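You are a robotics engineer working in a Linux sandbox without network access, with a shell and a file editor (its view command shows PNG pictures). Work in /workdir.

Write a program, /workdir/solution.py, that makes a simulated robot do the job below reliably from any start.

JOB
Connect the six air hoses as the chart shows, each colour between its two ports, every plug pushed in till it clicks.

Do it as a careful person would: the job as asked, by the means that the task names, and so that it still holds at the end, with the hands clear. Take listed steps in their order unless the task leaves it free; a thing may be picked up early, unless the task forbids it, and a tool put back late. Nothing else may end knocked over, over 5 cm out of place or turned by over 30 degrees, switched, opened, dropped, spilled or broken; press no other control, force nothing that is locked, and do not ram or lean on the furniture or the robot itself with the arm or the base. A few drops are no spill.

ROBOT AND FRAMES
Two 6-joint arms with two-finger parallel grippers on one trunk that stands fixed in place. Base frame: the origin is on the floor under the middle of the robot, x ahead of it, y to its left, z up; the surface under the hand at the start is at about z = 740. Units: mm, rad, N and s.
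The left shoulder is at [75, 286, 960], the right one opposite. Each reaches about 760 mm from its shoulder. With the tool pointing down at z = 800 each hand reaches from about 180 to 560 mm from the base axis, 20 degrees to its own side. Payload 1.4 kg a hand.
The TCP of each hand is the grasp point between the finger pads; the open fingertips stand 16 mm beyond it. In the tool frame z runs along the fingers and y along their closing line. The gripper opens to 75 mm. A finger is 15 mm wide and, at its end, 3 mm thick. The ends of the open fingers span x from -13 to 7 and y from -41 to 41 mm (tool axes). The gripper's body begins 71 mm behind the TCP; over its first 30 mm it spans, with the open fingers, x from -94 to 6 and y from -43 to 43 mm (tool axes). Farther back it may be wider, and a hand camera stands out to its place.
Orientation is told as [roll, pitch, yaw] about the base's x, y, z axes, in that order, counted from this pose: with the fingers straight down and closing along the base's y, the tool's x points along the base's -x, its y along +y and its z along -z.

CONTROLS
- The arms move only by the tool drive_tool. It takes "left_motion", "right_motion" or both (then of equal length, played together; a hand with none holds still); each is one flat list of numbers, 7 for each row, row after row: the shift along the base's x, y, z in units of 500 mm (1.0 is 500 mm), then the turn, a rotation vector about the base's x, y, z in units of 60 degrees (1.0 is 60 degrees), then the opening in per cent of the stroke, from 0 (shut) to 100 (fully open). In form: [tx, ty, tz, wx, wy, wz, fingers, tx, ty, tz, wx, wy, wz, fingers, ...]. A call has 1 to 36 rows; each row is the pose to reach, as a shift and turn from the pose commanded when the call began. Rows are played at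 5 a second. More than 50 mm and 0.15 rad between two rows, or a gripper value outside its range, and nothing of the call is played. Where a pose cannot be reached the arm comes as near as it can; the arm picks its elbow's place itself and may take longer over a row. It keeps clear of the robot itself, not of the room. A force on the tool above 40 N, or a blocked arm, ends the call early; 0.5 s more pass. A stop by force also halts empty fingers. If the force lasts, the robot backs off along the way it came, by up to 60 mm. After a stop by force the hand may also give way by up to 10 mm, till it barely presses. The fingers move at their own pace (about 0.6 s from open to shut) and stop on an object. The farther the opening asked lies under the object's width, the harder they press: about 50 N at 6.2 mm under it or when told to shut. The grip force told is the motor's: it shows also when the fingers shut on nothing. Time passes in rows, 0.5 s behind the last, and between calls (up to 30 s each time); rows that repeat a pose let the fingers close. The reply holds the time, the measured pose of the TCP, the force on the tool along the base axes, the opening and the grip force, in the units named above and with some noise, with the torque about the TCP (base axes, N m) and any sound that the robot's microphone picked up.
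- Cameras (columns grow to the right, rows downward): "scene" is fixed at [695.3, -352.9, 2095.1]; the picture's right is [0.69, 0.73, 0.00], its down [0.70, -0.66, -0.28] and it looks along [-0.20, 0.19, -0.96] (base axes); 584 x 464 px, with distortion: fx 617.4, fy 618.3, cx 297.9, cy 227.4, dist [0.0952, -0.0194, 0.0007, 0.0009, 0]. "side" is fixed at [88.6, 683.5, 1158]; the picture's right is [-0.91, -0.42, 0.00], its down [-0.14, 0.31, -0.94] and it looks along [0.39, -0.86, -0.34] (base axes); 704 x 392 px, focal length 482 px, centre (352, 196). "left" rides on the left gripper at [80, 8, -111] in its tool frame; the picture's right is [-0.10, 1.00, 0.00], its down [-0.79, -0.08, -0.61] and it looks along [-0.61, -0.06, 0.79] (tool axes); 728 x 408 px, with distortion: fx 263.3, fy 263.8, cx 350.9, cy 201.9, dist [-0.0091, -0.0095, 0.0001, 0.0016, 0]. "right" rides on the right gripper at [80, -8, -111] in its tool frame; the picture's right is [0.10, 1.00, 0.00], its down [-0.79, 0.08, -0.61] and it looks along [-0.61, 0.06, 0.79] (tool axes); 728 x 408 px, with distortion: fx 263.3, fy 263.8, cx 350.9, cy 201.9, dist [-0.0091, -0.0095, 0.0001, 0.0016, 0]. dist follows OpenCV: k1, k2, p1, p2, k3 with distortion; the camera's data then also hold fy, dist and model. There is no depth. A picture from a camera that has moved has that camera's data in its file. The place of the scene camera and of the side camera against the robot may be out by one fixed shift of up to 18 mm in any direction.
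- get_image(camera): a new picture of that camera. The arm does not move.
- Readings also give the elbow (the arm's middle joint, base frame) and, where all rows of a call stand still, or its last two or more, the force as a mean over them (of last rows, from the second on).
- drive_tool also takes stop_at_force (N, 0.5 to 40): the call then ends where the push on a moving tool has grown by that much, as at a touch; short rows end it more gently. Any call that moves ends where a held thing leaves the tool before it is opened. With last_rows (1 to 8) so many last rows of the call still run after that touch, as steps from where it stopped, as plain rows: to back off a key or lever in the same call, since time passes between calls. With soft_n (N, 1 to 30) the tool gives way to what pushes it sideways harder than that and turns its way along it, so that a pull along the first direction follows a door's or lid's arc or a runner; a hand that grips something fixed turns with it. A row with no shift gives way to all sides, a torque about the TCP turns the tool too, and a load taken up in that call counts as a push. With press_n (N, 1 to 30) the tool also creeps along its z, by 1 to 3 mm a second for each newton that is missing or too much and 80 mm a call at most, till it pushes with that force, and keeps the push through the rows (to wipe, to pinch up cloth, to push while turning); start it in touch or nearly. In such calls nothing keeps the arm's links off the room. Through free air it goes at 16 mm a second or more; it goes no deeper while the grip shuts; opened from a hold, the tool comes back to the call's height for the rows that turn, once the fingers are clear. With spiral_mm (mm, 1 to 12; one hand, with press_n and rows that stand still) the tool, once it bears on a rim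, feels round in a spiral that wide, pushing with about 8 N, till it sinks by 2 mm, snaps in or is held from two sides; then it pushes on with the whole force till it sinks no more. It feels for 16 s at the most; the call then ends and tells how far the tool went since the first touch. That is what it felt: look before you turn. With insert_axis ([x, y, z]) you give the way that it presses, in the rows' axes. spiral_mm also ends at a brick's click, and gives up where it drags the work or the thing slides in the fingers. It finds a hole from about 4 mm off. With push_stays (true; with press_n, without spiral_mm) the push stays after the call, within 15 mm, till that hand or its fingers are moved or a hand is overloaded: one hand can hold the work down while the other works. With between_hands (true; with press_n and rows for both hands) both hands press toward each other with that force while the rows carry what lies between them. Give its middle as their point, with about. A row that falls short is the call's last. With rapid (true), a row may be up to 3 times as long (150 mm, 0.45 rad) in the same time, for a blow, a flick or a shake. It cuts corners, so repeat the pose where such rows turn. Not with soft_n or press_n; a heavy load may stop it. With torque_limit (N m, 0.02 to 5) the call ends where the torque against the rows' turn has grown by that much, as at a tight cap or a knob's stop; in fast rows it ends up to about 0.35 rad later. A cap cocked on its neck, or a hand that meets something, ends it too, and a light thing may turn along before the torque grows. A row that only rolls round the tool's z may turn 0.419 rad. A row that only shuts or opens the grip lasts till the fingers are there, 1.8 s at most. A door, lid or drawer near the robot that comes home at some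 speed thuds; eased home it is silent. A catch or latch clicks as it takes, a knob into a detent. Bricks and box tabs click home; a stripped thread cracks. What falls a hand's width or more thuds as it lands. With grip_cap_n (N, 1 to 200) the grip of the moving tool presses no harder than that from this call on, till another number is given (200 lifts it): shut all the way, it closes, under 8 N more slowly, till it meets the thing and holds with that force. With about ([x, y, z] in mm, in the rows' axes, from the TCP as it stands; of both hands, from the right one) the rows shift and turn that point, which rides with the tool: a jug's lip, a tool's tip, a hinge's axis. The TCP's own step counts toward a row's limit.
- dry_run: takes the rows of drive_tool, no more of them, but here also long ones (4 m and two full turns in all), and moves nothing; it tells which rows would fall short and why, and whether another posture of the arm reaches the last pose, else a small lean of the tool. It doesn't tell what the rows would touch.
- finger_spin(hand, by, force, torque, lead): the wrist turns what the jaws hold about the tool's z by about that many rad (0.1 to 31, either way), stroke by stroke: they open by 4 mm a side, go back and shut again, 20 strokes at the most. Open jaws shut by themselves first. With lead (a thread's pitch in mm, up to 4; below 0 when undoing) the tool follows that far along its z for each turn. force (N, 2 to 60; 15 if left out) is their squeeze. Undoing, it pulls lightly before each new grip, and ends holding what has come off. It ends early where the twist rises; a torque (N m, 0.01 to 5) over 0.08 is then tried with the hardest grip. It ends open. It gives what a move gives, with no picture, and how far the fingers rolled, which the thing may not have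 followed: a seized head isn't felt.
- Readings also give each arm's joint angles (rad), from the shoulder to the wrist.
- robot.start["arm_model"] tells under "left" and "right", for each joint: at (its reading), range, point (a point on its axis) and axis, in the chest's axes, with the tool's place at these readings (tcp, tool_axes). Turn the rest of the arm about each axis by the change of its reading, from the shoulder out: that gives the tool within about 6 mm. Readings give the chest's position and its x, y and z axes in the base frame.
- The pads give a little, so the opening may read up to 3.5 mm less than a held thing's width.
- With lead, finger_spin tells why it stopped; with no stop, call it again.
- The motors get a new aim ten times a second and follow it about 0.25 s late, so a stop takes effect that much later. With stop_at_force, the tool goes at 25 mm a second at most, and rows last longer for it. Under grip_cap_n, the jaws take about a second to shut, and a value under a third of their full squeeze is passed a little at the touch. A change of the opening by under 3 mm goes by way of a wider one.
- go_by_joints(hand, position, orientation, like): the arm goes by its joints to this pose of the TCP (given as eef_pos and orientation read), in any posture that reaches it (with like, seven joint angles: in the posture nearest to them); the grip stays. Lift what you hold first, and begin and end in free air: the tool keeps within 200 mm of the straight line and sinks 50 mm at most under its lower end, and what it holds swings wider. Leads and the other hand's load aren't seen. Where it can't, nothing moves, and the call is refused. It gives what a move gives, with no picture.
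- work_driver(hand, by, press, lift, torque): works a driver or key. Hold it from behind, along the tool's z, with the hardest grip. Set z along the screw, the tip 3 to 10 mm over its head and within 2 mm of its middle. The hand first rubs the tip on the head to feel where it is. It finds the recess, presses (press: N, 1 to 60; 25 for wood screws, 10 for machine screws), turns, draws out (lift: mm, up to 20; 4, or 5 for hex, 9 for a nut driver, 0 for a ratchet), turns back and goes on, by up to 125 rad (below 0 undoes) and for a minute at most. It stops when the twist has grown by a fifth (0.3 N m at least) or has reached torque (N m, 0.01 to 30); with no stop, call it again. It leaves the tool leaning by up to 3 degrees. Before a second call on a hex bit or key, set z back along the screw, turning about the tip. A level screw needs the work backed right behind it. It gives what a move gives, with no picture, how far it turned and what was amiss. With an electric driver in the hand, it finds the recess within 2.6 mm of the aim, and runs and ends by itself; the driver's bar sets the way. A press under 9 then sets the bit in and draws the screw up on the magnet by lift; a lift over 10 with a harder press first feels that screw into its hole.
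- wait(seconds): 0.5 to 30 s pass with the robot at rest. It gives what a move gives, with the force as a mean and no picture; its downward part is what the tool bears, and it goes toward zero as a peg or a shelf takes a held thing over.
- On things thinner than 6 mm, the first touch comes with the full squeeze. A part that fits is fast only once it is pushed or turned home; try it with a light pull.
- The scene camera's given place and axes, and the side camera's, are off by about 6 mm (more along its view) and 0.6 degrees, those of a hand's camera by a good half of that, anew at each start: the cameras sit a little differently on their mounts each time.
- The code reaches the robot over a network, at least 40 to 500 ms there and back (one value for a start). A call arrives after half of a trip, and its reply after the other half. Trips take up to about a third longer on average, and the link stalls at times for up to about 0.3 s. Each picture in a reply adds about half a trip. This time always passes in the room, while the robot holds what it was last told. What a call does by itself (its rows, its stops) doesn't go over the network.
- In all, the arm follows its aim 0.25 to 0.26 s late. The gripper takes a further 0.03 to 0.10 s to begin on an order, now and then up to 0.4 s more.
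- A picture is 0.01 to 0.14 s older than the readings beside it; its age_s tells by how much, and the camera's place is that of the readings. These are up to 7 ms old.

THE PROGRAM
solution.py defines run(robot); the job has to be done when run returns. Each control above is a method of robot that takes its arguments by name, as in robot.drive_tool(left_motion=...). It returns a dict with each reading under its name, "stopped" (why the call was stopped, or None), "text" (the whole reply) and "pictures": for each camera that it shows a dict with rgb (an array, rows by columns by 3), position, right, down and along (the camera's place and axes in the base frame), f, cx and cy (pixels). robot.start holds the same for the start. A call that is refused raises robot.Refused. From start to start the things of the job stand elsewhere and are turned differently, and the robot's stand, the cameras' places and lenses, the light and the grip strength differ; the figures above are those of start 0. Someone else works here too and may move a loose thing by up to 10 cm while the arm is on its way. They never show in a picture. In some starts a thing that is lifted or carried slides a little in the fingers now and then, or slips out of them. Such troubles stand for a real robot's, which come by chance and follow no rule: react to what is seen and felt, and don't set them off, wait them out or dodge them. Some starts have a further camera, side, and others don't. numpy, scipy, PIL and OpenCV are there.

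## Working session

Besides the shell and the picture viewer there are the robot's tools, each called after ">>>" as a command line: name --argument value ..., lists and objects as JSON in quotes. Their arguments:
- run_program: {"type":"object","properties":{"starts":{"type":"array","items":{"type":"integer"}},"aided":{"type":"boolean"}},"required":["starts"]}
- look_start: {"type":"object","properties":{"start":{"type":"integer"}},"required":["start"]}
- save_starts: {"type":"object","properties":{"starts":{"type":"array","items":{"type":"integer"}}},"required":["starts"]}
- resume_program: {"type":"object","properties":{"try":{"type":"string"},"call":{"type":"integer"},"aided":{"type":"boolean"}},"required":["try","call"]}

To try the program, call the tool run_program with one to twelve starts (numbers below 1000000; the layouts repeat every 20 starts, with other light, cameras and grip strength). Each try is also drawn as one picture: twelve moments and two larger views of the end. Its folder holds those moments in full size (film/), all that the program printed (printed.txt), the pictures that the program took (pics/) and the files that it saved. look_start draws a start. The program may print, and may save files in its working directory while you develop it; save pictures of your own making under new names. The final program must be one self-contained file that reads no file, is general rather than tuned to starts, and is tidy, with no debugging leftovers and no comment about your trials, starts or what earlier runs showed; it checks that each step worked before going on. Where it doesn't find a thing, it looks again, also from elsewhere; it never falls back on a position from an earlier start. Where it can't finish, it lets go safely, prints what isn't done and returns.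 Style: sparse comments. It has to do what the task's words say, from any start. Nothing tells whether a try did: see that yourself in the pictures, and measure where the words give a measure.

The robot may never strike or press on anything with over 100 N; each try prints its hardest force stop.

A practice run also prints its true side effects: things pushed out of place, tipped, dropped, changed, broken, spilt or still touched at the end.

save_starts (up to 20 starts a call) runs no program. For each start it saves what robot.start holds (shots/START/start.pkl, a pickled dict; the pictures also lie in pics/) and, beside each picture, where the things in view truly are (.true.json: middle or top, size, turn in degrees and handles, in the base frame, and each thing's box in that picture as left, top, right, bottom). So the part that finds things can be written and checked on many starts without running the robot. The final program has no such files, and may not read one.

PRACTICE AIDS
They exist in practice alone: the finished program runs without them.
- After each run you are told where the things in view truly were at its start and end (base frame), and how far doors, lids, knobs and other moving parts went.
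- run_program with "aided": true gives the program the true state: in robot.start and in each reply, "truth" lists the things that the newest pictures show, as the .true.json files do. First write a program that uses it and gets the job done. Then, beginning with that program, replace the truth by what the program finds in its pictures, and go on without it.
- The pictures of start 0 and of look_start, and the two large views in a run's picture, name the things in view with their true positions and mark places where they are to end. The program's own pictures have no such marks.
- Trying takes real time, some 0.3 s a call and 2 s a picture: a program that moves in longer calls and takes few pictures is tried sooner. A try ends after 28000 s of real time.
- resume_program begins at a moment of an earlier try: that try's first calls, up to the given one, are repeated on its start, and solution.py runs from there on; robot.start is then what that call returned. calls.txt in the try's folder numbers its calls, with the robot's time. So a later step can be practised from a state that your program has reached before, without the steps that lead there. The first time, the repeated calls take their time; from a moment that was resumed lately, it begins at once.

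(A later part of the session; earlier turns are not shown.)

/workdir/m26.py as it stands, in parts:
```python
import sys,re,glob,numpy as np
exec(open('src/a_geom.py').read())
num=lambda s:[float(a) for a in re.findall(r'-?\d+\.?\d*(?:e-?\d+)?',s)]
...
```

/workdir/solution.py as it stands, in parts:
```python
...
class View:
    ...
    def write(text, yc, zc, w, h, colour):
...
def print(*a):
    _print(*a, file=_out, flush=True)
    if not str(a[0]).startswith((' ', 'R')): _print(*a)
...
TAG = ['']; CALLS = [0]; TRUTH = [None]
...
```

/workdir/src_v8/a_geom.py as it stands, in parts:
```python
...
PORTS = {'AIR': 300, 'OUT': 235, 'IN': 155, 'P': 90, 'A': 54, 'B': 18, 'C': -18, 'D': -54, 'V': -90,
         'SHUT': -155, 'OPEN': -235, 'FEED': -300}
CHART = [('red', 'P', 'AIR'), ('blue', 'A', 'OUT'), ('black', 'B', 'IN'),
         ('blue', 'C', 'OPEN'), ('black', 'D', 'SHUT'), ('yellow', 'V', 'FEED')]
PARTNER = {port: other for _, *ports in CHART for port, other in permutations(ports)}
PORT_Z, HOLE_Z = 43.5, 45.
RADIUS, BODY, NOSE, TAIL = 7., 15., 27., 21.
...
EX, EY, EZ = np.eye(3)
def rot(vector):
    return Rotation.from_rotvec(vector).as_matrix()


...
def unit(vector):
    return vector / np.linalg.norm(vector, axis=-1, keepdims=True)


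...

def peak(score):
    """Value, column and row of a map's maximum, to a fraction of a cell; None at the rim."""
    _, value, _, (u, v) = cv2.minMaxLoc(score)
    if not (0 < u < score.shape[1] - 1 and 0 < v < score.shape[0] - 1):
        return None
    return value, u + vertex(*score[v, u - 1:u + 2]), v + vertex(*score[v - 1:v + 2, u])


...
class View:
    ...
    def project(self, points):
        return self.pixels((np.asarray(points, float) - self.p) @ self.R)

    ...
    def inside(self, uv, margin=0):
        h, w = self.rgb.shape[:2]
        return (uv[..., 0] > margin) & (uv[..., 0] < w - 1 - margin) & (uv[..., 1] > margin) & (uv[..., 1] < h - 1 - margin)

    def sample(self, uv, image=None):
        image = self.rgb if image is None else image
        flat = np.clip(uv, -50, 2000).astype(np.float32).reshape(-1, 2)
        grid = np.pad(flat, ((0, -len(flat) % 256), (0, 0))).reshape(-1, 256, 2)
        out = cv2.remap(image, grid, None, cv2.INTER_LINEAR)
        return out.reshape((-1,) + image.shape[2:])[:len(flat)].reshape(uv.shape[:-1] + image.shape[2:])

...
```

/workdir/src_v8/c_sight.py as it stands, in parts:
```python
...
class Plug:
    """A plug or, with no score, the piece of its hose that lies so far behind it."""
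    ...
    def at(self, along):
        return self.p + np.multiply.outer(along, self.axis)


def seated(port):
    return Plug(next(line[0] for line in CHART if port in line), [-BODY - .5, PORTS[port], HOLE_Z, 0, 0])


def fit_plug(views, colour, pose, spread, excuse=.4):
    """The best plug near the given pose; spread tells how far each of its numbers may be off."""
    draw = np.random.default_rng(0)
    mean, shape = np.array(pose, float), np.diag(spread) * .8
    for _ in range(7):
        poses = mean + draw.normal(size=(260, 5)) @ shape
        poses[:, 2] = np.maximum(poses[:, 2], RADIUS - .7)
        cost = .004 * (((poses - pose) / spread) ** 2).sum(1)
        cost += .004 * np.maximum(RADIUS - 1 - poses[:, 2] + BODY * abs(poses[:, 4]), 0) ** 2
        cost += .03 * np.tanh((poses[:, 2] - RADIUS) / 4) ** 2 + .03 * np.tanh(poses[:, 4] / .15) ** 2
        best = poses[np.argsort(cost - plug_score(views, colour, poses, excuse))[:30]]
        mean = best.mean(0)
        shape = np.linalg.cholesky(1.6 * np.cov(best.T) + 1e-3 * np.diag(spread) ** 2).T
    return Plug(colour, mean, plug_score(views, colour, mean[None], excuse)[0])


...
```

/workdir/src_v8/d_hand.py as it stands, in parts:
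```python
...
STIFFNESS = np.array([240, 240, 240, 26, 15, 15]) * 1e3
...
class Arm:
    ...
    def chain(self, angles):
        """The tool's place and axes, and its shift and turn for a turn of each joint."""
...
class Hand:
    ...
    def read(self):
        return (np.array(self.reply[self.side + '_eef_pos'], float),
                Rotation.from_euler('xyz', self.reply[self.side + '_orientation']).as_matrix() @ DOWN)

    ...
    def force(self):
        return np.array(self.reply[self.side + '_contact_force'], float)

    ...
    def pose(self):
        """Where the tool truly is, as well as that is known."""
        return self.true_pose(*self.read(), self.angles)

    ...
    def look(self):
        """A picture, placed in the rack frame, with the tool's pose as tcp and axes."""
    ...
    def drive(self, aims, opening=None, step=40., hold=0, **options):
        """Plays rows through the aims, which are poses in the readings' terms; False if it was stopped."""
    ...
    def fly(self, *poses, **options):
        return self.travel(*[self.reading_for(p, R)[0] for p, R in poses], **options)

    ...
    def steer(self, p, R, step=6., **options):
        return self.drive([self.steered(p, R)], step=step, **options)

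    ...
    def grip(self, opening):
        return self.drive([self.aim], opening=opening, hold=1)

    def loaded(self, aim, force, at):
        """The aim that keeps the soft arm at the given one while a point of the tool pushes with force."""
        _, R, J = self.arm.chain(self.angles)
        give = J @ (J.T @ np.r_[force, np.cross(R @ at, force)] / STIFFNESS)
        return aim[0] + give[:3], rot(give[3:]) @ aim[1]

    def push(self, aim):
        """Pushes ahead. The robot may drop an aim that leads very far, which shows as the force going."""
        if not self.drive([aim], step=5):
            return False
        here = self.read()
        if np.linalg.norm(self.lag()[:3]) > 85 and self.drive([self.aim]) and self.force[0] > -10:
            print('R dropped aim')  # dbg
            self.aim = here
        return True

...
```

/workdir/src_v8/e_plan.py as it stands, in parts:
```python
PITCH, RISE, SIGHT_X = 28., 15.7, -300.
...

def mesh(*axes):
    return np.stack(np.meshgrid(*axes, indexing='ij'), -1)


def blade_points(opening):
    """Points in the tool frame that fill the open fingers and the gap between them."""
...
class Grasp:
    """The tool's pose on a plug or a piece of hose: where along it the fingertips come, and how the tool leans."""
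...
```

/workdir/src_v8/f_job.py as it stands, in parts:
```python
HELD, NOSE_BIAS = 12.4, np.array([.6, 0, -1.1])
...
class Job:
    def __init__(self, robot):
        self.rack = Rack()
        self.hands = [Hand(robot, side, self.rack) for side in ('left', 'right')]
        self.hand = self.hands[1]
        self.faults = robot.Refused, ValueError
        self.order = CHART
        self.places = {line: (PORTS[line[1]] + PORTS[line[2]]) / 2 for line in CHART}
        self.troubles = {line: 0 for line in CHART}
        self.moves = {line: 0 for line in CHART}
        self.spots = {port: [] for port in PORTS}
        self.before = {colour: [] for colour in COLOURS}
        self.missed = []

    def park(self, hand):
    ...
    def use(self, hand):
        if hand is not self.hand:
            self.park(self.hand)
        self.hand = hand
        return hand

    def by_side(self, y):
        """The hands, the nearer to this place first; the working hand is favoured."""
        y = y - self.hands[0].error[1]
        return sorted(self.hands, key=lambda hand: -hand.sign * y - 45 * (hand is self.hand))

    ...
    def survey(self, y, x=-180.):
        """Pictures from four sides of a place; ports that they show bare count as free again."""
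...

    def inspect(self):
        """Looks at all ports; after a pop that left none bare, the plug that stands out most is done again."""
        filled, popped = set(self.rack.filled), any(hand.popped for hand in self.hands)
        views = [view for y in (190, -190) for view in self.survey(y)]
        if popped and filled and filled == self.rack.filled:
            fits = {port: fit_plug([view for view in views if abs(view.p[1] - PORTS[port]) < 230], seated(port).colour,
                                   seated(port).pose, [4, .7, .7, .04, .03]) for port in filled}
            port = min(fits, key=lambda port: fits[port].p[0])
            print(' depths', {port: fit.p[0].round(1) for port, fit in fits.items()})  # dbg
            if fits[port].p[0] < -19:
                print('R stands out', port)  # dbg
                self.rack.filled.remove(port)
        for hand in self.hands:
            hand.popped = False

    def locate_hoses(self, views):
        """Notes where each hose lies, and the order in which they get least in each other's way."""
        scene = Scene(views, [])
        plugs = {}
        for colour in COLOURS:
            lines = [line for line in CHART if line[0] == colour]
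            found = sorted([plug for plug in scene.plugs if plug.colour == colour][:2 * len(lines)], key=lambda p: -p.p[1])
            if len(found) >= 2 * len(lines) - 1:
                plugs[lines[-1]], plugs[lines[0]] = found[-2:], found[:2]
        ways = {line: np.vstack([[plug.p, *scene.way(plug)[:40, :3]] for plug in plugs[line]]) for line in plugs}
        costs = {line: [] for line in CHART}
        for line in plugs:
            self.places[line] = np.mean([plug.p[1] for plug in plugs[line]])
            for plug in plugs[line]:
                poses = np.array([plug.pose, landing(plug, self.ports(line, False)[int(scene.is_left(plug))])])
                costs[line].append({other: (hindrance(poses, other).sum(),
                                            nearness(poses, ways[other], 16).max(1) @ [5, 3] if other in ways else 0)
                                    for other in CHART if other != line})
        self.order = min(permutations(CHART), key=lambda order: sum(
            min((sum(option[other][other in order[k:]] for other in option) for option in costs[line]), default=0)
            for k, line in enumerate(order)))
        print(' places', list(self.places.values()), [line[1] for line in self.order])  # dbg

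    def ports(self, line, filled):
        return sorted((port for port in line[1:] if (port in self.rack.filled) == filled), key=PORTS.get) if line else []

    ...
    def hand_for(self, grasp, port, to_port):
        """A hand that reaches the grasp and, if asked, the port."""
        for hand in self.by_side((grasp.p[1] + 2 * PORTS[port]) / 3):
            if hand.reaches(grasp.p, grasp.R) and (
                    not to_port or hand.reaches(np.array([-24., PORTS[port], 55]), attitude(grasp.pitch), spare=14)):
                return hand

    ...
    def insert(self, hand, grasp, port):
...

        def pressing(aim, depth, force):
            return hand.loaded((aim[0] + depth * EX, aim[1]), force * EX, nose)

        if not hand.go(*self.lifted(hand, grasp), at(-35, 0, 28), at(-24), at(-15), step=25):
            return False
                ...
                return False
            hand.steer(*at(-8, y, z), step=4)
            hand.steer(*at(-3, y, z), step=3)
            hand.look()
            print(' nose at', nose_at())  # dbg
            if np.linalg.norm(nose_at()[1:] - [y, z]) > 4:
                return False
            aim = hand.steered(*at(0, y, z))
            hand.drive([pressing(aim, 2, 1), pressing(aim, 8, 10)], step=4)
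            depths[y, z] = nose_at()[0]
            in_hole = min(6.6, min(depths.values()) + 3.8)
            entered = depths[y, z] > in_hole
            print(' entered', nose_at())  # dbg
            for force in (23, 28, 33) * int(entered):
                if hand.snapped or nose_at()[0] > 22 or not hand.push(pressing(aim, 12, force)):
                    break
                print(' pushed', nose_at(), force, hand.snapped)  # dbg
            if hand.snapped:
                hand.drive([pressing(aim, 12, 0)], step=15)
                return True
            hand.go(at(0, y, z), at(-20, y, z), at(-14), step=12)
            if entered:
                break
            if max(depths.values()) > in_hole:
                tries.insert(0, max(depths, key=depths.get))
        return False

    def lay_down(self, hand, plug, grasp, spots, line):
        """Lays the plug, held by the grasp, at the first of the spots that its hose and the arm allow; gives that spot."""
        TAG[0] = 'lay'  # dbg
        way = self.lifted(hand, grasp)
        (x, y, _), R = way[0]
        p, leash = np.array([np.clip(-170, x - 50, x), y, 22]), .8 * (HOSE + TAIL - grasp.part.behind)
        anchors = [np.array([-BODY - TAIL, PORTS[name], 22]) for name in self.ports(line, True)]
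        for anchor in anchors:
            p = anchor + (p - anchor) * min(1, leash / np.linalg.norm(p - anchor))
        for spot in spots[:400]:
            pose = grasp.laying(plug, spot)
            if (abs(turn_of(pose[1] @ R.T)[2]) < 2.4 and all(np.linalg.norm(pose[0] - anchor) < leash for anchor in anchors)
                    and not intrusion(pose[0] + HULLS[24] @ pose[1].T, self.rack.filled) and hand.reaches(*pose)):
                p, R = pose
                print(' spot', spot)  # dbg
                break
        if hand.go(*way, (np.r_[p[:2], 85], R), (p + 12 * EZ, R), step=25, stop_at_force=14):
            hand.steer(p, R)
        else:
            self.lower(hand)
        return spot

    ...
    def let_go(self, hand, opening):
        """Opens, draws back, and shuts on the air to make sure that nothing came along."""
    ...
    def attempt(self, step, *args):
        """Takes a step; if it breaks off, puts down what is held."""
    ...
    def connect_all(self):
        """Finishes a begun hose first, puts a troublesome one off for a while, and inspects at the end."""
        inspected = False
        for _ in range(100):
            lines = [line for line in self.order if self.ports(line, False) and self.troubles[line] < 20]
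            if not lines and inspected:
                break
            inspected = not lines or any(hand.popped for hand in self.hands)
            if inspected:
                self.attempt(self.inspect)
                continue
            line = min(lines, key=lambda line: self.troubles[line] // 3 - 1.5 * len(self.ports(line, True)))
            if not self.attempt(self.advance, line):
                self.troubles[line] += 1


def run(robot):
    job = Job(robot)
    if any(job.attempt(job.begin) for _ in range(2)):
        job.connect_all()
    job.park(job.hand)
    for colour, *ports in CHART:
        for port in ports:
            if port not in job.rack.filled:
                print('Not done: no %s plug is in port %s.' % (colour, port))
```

```bash
cd /workdir; python - <<'E'
def sub(p,a,b):
    s=open(p).read(); assert s.count(a)==1,(p,a,s.count(a)); open(p,'w').write(s.replace(a,b))
def between(p,a,b,new):
    s=open(p).read(); i=s.index(a); j=s.index(b,i); open(p,'w').write(s[:i]+new+s[j:])

# mesh moves to the geometry part
sub('src/e_plan.py','''def mesh(*axes):
    return np.stack(np.meshgrid(*axes, indexing='ij'), -1)


''','')
sub('src/a_geom.py','''def peak(score):''','''def mesh(*axes):
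    return np.stack(np.meshgrid(*axes, indexing='ij'), -1)


def peak(score):''')

between('src/c_sight.py','def seated(port):','def fit_plug(','''def seated(port, out=0.):
    return Plug(next(line[0] for line in CHART if port in line), [-BODY - .5 - out, PORTS[port], HOLE_Z, 0, 0])


def standing_out(views, port):
    """How far the port's plug stands out, told by its pale collar, and how clearly that shows."""
    out, aside, home = np.arange(-3, 11, .25), np.arange(-3, 3.1, .5), np.array([COLLAR_X, PORTS[port], HOLE_Z])
    total, weight = np.zeros((len(out), len(aside))), .01
    for view in views:
        ray = home - view.p
        facing = -unit(ray * [0, 1, 1])
        probes = np.array([x * EX + w * np.cross(EX, facing) for x in (0, -6, 6) for w in (-1.8, 0, 1.8)])
        uv = view.project(home + 4 * facing + mesh(-out, aside, [0])[:, :, 0] + probes[:, None, None])
        if view.placed and (view.sample(uv, view.free) * view.inside(uv)).min() > .9:
            pale = view.sample(uv).min(-1).reshape(3, 3, *total.shape).mean(1)
            share = (400 * np.linalg.norm(ray[1:]) / (ray @ ray)) ** 2
            total, weight = total + share * (pale[0] - pale[1:].max(0)) / (pale.mean() + 1), weight + share
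    score = (ndimage.gaussian_filter1d(total / weight, 6, 0, mode='nearest') - .01 * aside ** 2).max(1)
    return out[score.argmax()], score.max()


''')
sub('src/a_geom.py','PORT_Z, HOLE_Z = 43.5, 45.','PORT_Z, HOLE_Z, COLLAR_X = 43.5, 45., -31.4')

between('src/d_hand.py','    def loaded(','    def push(','''    def pressing(self, aim, depth, force, at):
        """The aim that keeps the soft arm depth ahead of the given one while a point of the tool pushes with force."""
        _, R, J = self.arm.chain(self.angles)
        give = J @ (force * J.T @ np.r_[EX, np.cross(R @ at, EX)] / STIFFNESS)
        return aim[0] + depth * EX + give[:3], rot(give[3:]) @ aim[1]

''')
p='src/f_job.py'
sub(p,'''        def pressing(aim, depth, force):
            return hand.loaded((aim[0] + depth * EX, aim[1]), force * EX, nose)

''','')
sub(p,'hand.drive([pressing(aim, 2, 1), pressing(aim, 8, 10)], step=4)','hand.drive([hand.pressing(aim, 2, 1, nose), hand.pressing(aim, 8, 10, nose)], step=4)')
sub(p,'not hand.push(pressing(aim, 12, force))','not hand.push(hand.pressing(aim, 12, force, nose))')
sub(p,'hand.drive([pressing(aim, 12, 0)], step=15)','hand.drive([hand.pressing(aim, 12, 0, nose)], step=15)')
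between(p,'    def inspect(self):','    def locate_hoses(','''    def inspect(self):
        """Looks at all ports and pushes home the plugs that a tug has drawn out a little; True if there were none."""
        filled, popped = set(self.rack.filled), any(hand.popped for hand in self.hands)
        for hand in self.hands:
            hand.popped = False
        views = [view for y in np.array([290, 95, -290, -95]) * self.hand.sign for view in self.survey(y)]
        gauged = {port: standing_out(views, port) for port in PORTS if port in self.rack.filled}
        print(' depths', ' '.join('%s %.1f (%.2f)' % (port, *g) for port, g in gauged.items()))  # dbg
        if popped and filled == self.rack.filled:
            self.rack.filled -= {port for port, (_, clearness) in gauged.items() if clearness < .2}
        self.out = {port: out for port, (out, clearness) in gauged.items() if out > 1.4 and clearness >= .2}
        crept = [port for port in self.out if self.presses[port] < 2]
        for port in crept:
            self.press_home(port, self.out[port])
        return not crept

''')
sub(p,'''    def lay_down(self''','''    def press_home(self, port, out):
        """Grips the plug where it stands in its port and pushes it in again."""
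        TAG[0] = 'press ' + port  # dbg
        self.presses[port] += 1
        grasp = Grasp(seated(port, out), -13, PITCH, 0, 24, 0, 0)
        hand = self.use(self.hand_for(grasp, port, True) or self.by_side(PORTS[port])[0])
        if hand.fly((grasp.p + [-40, 0, 95], grasp.R), (grasp.p + [-8, 0, 40], grasp.R), opening=grasp.opening):
            for above in (RISE, 0):
                hand.look()
                hand.steer(grasp.p + above * EZ, grasp.R)
            print(' beside', hand.pose()[0] - grasp.p)  # dbg
            if np.linalg.norm(hand.pose()[0] - grasp.p) < 5 and hand.grip(0) and abs(hand.width - HELD) < 1:
                aim, nose = hand.aim, grasp.R.T @ (grasp.part.at(NOSE) - grasp.p)
                if hand.push(hand.pressing(aim, out + 1, 26, nose)):
                    hand.drive([hand.pressing(aim, out, 0, nose)], step=15)
        print('R press', port, hand.side[0], 'out %.1f' % out, hand.width)  # dbg
        self.let_go(hand, 23)

    def lay_down(self''')
sub(p,'''        self.missed = []
''','''        self.presses = {port: 0 for port in PORTS}
        self.missed, self.out = [], {}
''')
between(p,'        inspected = False\n','\n\ndef run(','''        settled = False
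        for _ in range(100):
            lines = [line for line in self.order if self.ports(line, False) and self.troubles[line] < 20]
            if not lines and settled:
                break
            if not lines or any(hand.popped for hand in self.hands):
                settled = self.attempt(self.inspect)
                continue
            line = min(lines, key=lambda line: self.troubles[line] // 3 - 1.5 * len(self.ports(line, True)))
            settled = False
            if not self.attempt(self.advance, line):
                self.troubles[line] += 1
''')
sub(p,'''                print('Not done: no %s plug is in port %s.' % (colour, port))''','''                print('Not done: no %s plug is in port %s.' % (colour, port))
            elif job.out.get(port, 0) > 3:
                print('Not done: the %s plug in port %s is not fully home.' % (colour, port))''')
E
grep -n "loaded\|pressing" src/*.py; sed -n '/def connect_all/,$p' src/f_job.py; python mkres.py AIR,OUT,IN,P,A,B,C,D,V,SHUT,OPEN,FEED; python -c "import ast;ast.parse(open('solution.py').read())"; tail -1 runs/027_start160/calls.txt runs/027_start140/calls.txt 2>/dev/null || for r in 160 140; do tail -n1 runs/027_start$r/calls.txt; done
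```

```text
src/d_hand.py:215:    def pressing(self, aim, depth, force, at):
src/f_job.py:258:            hand.drive([hand.pressing(aim, 2, 1, nose), hand.pressing(aim, 8, 10, nose)], step=4)
src/f_job.py:264:                if hand.snapped or nose_at()[0] > 22 or not hand.push(hand.pressing(aim, 12, force, nose)):
src/f_job.py:268:                hand.drive([hand.pressing(aim, 12, 0, nose)], step=15)
src/f_job.py:290:                if hand.push(hand.pressing(aim, out + 1, 26, nose)):
src/f_job.py:291:                    hand.drive([hand.pressing(aim, out, 0, nose)], step=15)
    def connect_all(self):
        """Finishes a begun hose first, puts a troublesome one off for a while, and inspects at the end."""
        settled = False
        for _ in range(100):
            lines = [line for line in self.order if self.ports(line, False) and self.troubles[line] < 20]
            if not lines and settled:
                break
            if not lines or any(hand.popped for hand in self.hands):
                settled = self.attempt(self.inspect)
                continue
            line = min(lines, key=lambda line: self.troubles[line] // 3 - 1.5 * len(self.ports(line, True)))
            settled = False
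            if not self.attempt(self.advance, line):
                self.troubles[line] += 1


def run(robot):
    job = Job(robot)
    if any(job.attempt(job.begin) for _ in range(2)):
        job.connect_all()
    job.park(job.hand)
    for colour, *ports in CHART:
        for port in ports:
            if port not in job.rack.filled:
                print('Not done: no %s plug is in port %s.' % (colour, port))
            elif job.out.get(port, 0) > 3:
                print('Not done: the %s plug in port %s is not fully home.' % (colour, port))
796 1102.2 s drive_tool
707 1226.1 s drive_tool
```

>>> resume_program --try "027_start142" --call 791

```text
start 142: the program ran to its end; ended at 1209 s after 156 calls; force stops 0; side effects: none; picture: runs/029_start142/film.png
truly, at the start (base frame, mm): red air hose middle [302.0, 236.0, 747.0]; red hose plug middle [389.0, 166.0, 753.0], turned -112.0 degrees; red hose plug middle [409.0, 219.0, 748.0], turned -117.0 degrees; blue air hose middle [391.0, 239.0, 744.0]; blue hose plug middle [500.0, 209.0, 747.0], turned -87.0 degrees; blue hose plug middle [495.0, 280.0, 747.0], turned -89.0 degrees; black air hose middle [378.0, 127.0, 744.0]; black hose plug middle [468.0, 61.0, 747.0], turned -108.0 degrees; black hose plug middle [490.0, 127.0, 747.0], turned -108.0 degrees; blue air hose middle [347.0, -27.0, 744.0]; blue hose plug middle [457.0, -6.0, 747.0], turned -98.0 degrees; blue hose plug middle [448.0, -76.0, 747.0], turned -98.0 degrees; black air hose middle [390.0, -148.0, 744.0]; black hose plug middle [498.0, -120.0, 747.0], turned -94.0 degrees; black hose plug middle [494.0, -189.0, 747.0], turned -94.0 degrees; yellow air hose middle [298.0, -273.0, 744.0]
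truly, at the end (base frame, mm): red air hose middle [440.0, 185.0, 775.0]; red hose plug middle [534.0, 90.0, 785.0], turned -90.0 degrees; red hose plug middle [534.0, 299.0, 785.0], turned -87.0 degrees; blue air hose middle [439.0, 158.0, 768.0]; blue hose plug middle [534.0, 55.0, 785.0], turned -93.0 degrees; blue hose plug middle [534.0, 235.0, 784.0], turned -91.0 degrees; black air hose middle [433.0, 86.0, 764.0]; black hose plug middle [534.0, 18.0, 785.0], turned -91.0 degrees; black hose plug middle [534.0, 155.0, 785.0], turned -89.0 degrees; blue air hose middle [446.0, -144.0, 771.0]; blue hose plug middle [534.0, -19.0, 785.0], turned -86.0 degrees; blue hose plug middle [534.0, -235.0, 784.0], turned -89.0 degrees; black air hose middle [443.0, -142.0, 771.0]; black hose plug middle [534.0, -55.0, 785.0], turned -88.0 degrees; black hose plug middle [533.0, -155.0, 785.0], turned -89.0 degrees; yellow air hose middle [442.0, -185.0, 772.0]
```

```bash
cd /workdir; grep -n 'depths\|^R\|marks None' runs/029_start142/debug.txt | cut -c1-260; n=$(grep -n '^R press' runs/029_start142/debug.txt | head -1| cut -d: -f1); sed -n "$((n-10)),$((n+4))p" runs/029_start142/debug.txt | cut -c1-250
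```

```text
67: depths AIR 0.8 (0.59) OUT 1.2 (0.63) IN 0.0 (0.79) P 0.2 (0.78) A 0.0 (0.59) B 0.0 (0.80) C 0.5 (0.57) D 0.0 (0.83) V 0.2 (0.60) SHUT 0.8 (0.75) OPEN 4.8 (0.57) FEED 0.2 (0.43)
77:R press OPEN r out 4.8 12.2
114: depths AIR 1.0 (0.61) OUT 1.0 (0.61) IN 0.2 (0.80) P 0.2 (0.76) A 0.0 (0.59) B 0.0 (0.79) C 0.8 (0.57) D 0.0 (0.83) V 0.2 (0.54) SHUT 0.8 (0.79) OPEN 1.8 (0.56) FEED -0.5 (0.43)
125:R press OPEN r out 1.8 12.2
162: depths AIR 0.8 (0.62) OUT 1.0 (0.62) IN 0.0 (0.79) P 0.2 (0.77) A 0.0 (0.57) B 0.0 (0.81) C 0.8 (0.58) D 0.0 (0.82) V 0.5 (0.55) SHUT 0.8 (0.79) OPEN 1.5 (0.58) FEED -0.2 (0.44)
 depths AIR 0.8 (0.59) OUT 1.2 (0.63) IN 0.0 (0.79) P 0.2 (0.78) A 0.0 (0.59) B 0.0 (0.80) C 0.5 (0.57) D 0.0 (0.83) V 0.2 (0.60) SHUT 0.8 (0.75) OPEN 4.8 (0.57) FEED 0.2 (0.43)
  drive call 65 t=1118.9 right at [ -44.72 -233.45   96.87] [ -0.05 -28.12   0.  ] lag [ 1.63 -1.4  -1.67] [-0.04  0.14  0.1 ] F [-3.8 -1.7  1.4] w 24.0 0.0 {'opening': 24}  
  look 30 call 66 right marks 18 tcp [ -45.01 -231.86   98.6 ] [  0.04 -27.73   0.18] slack [0.04 0.21 1.73] [-0.02  0.07  0.06] cpu 0.1
  drive call 67 t=1121.0 right at [ -35.39 -234.81   69.15] [ -0.03 -27.68   0.1 ] lag [ 1.19 -1.67  0.04] [ 0.03 -0.17  0.02] F [-3.5  0.3  0.8] w 24.0 0.0 {'step': 6.0}  
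  look 31 call 68 right marks 14 tcp [ -35.43 -233.92   68.34] [  0.02 -27.61   0.14] slack [0.08 0.43 1.51] [-0.02  0.07  0.03] cpu 0.1
  drive call 69 t=1122.4 right at [ -34.06 -235.15   56.13] [  0.13 -28.4   -0.03] lag [-0.19 -1.57 -1.  ] [-0.09  0.23 -0.02] F [0.4 1.  0.7] w 24.0 0.1 {'step': 6.0}  
 beside [ 1.17 -0.15  0.83]
  drive call 70 t=1123.6 right at [ -34.76 -234.47   55.46] [ -0.05 -28.34   0.03] lag [ 0.51 -2.27 -0.3 ] [0.05 0.18 0.01] F [-1.9 -0.2  2.2] w 12.2 57.0 {'opening': 0, 'hold': 1}  
  drive call 71 t=1127.8 right at [ -26.   -237.43   57.31] [ -0.55 -26.63   0.12] lag [68.01  3.09 39.06] [  1.46 -18.13  -1.45] F [-26.   -0.7  11.8] w 12.2 57.1 {'step': 5}  
  drive call 72 t=1129.7 right at [ -30.99 -234.97   55.23] [  0.08 -27.43   0.13] lag [ 1.46 -1.77  0.1 ] [-0.01 -0.74 -0.16] F [-2.7  0.2  5.2] w 12.2 57.3 {'step': 15}  
R press OPEN r out 4.8 12.2
  drive call 73 t=1130.9 right at [ -29.52 -235.54   54.47] [  0.14 -27.71   0.02] lag [-0.04 -1.17  0.7 ] [-0.07 -0.46 -0.08] F [-0.7 -0.8  1.2] w 23.2 0.0 {'opening': 23, 'hold': 1}  
  drive call 74 t=1132.5 right at [ -87.41 -234.11  138.62] [  0.41 -27.87   0.51] lag [-2.59 -1.48  1.36] [-0.19  0.15 -0.64] F [3.6 1.8 0.2] w 23.2 0.1 {'step': 30}  
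  drive call 75 t=1133.7 right at [ -88.43 -234.5   138.09] [  0.39 -27.75   0.4 ] lag [-1.59 -1.08  1.96] [-0.18  0.04 -0.53] F [ 2.6  0.1 -0.6] w 0.0 41.2 {'opening': 0, 'hold': 1}  
  drive call 76 t=1135.1 right at [-129.88 -204.17  159.88] [ 0.15 -0.19  0.22] lag [-0.27 -0.92  0.06] [-0.12  0.19 -0.22] F [-3.4 -1.1 -0.6] w 0.0 41.4 {'opening': 0, 'step': 48}  
```

>>> resume_program --try "027_start160" --call 796

```text
start 160: the program ran to its end; ended at 1226 s after 122 calls; force stops 0; side effects: none; picture: runs/030_start160/film.png
truly, at the start (base frame, mm): red air hose middle [322.0, 211.0, 744.0]; red hose plug middle [418.0, 152.0, 747.0], turned -104.0 degrees; red hose plug middle [434.0, 220.0, 747.0], turned -104.0 degrees; blue air hose middle [301.0, 8.0, 745.0]; blue hose plug middle [398.0, -40.0, 759.0], turned -95.0 degrees; blue hose plug middle [415.0, 42.0, 747.0], turned -89.0 degrees; black air hose middle [391.0, -68.0, 749.0]; black hose plug middle [484.0, -34.0, 749.0], turned 96.0 degrees; black hose plug middle [471.0, -1.0, 747.0], turned 141.0 degrees; blue air hose middle [359.0, -74.0, 747.0]; blue hose plug middle [463.0, -109.0, 747.0], turned -127.0 degrees; blue hose plug middle [432.0, -156.0, 747.0], turned -120.0 degrees; black air hose middle [293.0, -281.0, 744.0]; black hose plug middle [393.0, -232.0, 747.0], turned -80.0 degrees; black hose plug middle [402.0, -285.0, 747.0], turned -75.0 degrees; yellow air hose middle [282.0, -355.0, 745.0]
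truly, at the end (base frame, mm): red air hose middle [441.0, 96.0, 765.0]; red hose plug middle [534.0, -10.0, 784.0], turned -91.0 degrees; red hose plug middle [534.0, 200.0, 785.0], turned -89.0 degrees; blue air hose middle [445.0, 49.0, 800.0]; blue hose plug middle [534.0, -46.0, 785.0], turned -90.0 degrees; blue hose plug middle [534.0, 135.0, 785.0], turned -89.0 degrees; black air hose middle [466.0, -56.0, 776.0]; black hose plug middle [534.0, -82.0, 784.0], turned 88.0 degrees; black hose plug middle [533.0, 54.0, 784.0], turned 91.0 degrees; blue air hose middle [445.0, -211.0, 768.0]; blue hose plug middle [534.0, -117.0, 785.0], turned -92.0 degrees; blue hose plug middle [534.0, -334.0, 785.0], turned -94.0 degrees; black air hose middle [430.0, -199.0, 775.0]; black hose plug middle [534.0, -154.0, 784.0], turned -90.0 degrees; black hose plug middle [533.0, -254.0, 785.0], turned -93.0 degrees; yellow air hose middle [438.0, -295.0, 779.0]
```

```bash
cd /workdir; cat src/*.py dbg.py > solution.py; cp -r src src_v9; grep -n 'depths\|^R\|marks None' runs/030_start160/debug.txt | cut -c1-260; grep -h "'step': 5}" runs/030_start160/debug.txt runs/029_start142/debug.txt | cut -c1-220
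```

```text
67: depths AIR 0.0 (0.77) OUT 0.5 (0.66) IN 0.8 (0.77) P 1.8 (0.70) A -0.2 (0.70) B 1.0 (0.76) C 0.5 (0.62) D 2.5 (0.79) V 0.0 (0.58) SHUT 0.2 (0.88) OPEN 0.5 (0.66) FEED 0.5 (0.50)
77:R press P r out 1.8 12.4
90:R press D r out 2.5 12.4
127: depths AIR 0.2 (0.75) OUT 0.5 (0.64) IN 1.0 (0.82) P 0.8 (0.72) A -0.2 (0.72) B 1.0 (0.75) C 0.5 (0.59) D 0.5 (0.78) V 0.0 (0.57) SHUT 0.5 (0.85) OPEN 0.5 (0.63) FEED 0.5 (0.46)
  drive call 71 t=1172.8 right at [-24.83  84.79  58.19] [ -0.63 -27.6   -0.36] lag [66.09  3.22 31.31] [  2.09 -16.5   -5.25] F [-16.9   5.8   8.5] w 12.4 50.2 {'step': 5}  
  drive call 82 t=1189.5 right at [-26.35 -57.44  58.62] [ -0.8  -27.16   0.1 ] lag [67.41  7.19 35.24] [  2.06 -17.48  -3.18] F [-17.3   2.7   8.4] w 12.4 49.9 {'step': 5}  
  drive call 71 t=1127.8 right at [ -26.   -237.43   57.31] [ -0.55 -26.63   0.12] lag [68.01  3.09 39.06] [  1.46 -18.13  -1.45] F [-26.   -0.7  11.8] w 12.2 57.1 {'step': 5}  
  drive call 116 t=1174.2 right at [ -26.29 -237.29   57.04] [ -1.09 -26.94   0.3 ] lag [67.87  3.02 39.87] [  1.53 -17.99  -1.33] F [-23.7  -0.6  11.8] w 12.2 56.6 {'step': 5}  
```

```bash
cd /workdir && ls && wc -l src/*.py dbg.py && grep -n '# dbg' src/*.py
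```

```text
cam.py
cv_.py
dbg.py
depth0.py
depth1.py
depth2.py
depth3.py
dev.py
ends.pkl
ends.py
exp1.py
exp2.py
exp3.py
fl.py
lib0.py
m1.py
m10.py
m11.py
m12.py
m13.py
m14.py
m15.py
m16.py
m17.py
m18.py
m19.py
m2.pkl
m2.py
m20.py
m21.py
m22.py
m23.py
m24.py
m25.py
m26.py
m27.py
m28.py
m29.py
m3.pkl
m3.py
m30.pkl
m30.py
m31.py
m32.py
m33.py
m34.py
m35.py
m36.py
m37.py
m4.py
m5.py
m6.py
m7.py
m8.py
m9.py
mkres.py
pics
rl.sh
runs
shots
sol_007.py
solution.py
src
src_v1
src_v2
src_v3
src_v4
src_v5
src_v6
src_v7
src_v8
src_v9
start0
sv.py
v
zv.py
  102 src/a_geom.py
  166 src/b_rack.py
  197 src/c_sight.py
   58 src/c_trace.py
  245 src/d_hand.py
  282 src/e_plan.py
  436 src/f_job.py
   46 dbg.py
 1532 total
src/d_hand.py:227:            print('R dropped aim')  # dbg
src/e_plan.py:212:            grasp.way_in = costs.min()  # dbg
src/f_job.py:57:        print(' fingers', len(views), hand.mount, hand.told_mount)  # dbg
src/f_job.py:62:        TAG[0] = 'survey'  # dbg
src/f_job.py:72:                    print('R bare', port)  # dbg
src/f_job.py:84:        print(' depths', ' '.join('%s %.1f (%.2f)' % (port, *g) for port, g in gauged.items()))  # dbg
src/f_job.py:114:        print(' places', list(self.places.values()), [line[1] for line in self.order])  # dbg
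src/f_job.py:123:        print(' loose', [np.r_[plug.pose, plug.score] for plug in loose])  # dbg
src/f_job.py:126:            print(' mate', doubt, plug and plug.pose, plug and plug.score)  # dbg
src/f_job.py:163:                g = grasps[k]; print(' plan', port, connect, hand.side, 'part', g.part.pose, 'score %.2f cost %.1f met %.1f hit %.1f in %.1f' % (g.part.score, cost, g.met, g.hit, g.way_in), g.along, g.pitch, g.roll, g.opening, g.aside, g.turned, 'entry', g.entry)  # dbg
src/f_job.py:173:        print(' refit', plug.pose, '%.2f' % plug.score)  # dbg
src/f_job.py:176:            print(' wide', pushed.pose, '%.2f' % pushed.score)  # dbg
src/f_job.py:185:        TAG[0] = 'pick'  # dbg
src/f_job.py:198:        print(' beside', hand.pose()[0] - grasp.p)  # dbg
src/f_job.py:202:        print(' short', short, hand.force)  # dbg
src/f_job.py:211:        hand.look()  # dbg
src/f_job.py:212:        print(' width', hand.width)  # dbg
src/f_job.py:223:        TAG[0] = 'insert ' + port  # dbg
src/f_job.py:226:        print(' nose', nose)  # dbg
src/f_job.py:241:            print('R heldoff', nose_at())  # dbg
src/f_job.py:254:            print(' nose at', nose_at())  # dbg
src/f_job.py:262:            print(' entered', nose_at())  # dbg
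src/f_job.py:266:                print(' pushed', nose_at(), force, hand.snapped)  # dbg
src/f_job.py:279:        TAG[0] = 'press ' + port  # dbg
src/f_job.py:287:            print(' beside', hand.pose()[0] - grasp.p)  # dbg
src/f_job.py:292:        print('R press', port, hand.side[0], 'out %.1f' % out, hand.width)  # dbg
src/f_job.py:297:        TAG[0] = 'lay'  # dbg
src/f_job.py:309:                print(' spot', spot)  # dbg
src/f_job.py:331:            print('R still held', hand.width)  # dbg
src/f_job.py:355:            print('R unseen', line)  # dbg
src/f_job.py:359:            print('R later', line, 'cost %.1f' % cost)  # dbg
src/f_job.py:364:        print(' exit', grasp.exit)  # dbg
src/f_job.py:384:        print('R', port, hand.side[0], 'cost %.1f' % cost, 'connect' if connect else 'move', '' if held else 'MISSED', 'in' if port in self.rack.filled else 'FAILED' if connect else '', 't=%.0f' % hand.reply['clock'], 'POP' * hand.popped)  # dbg
```

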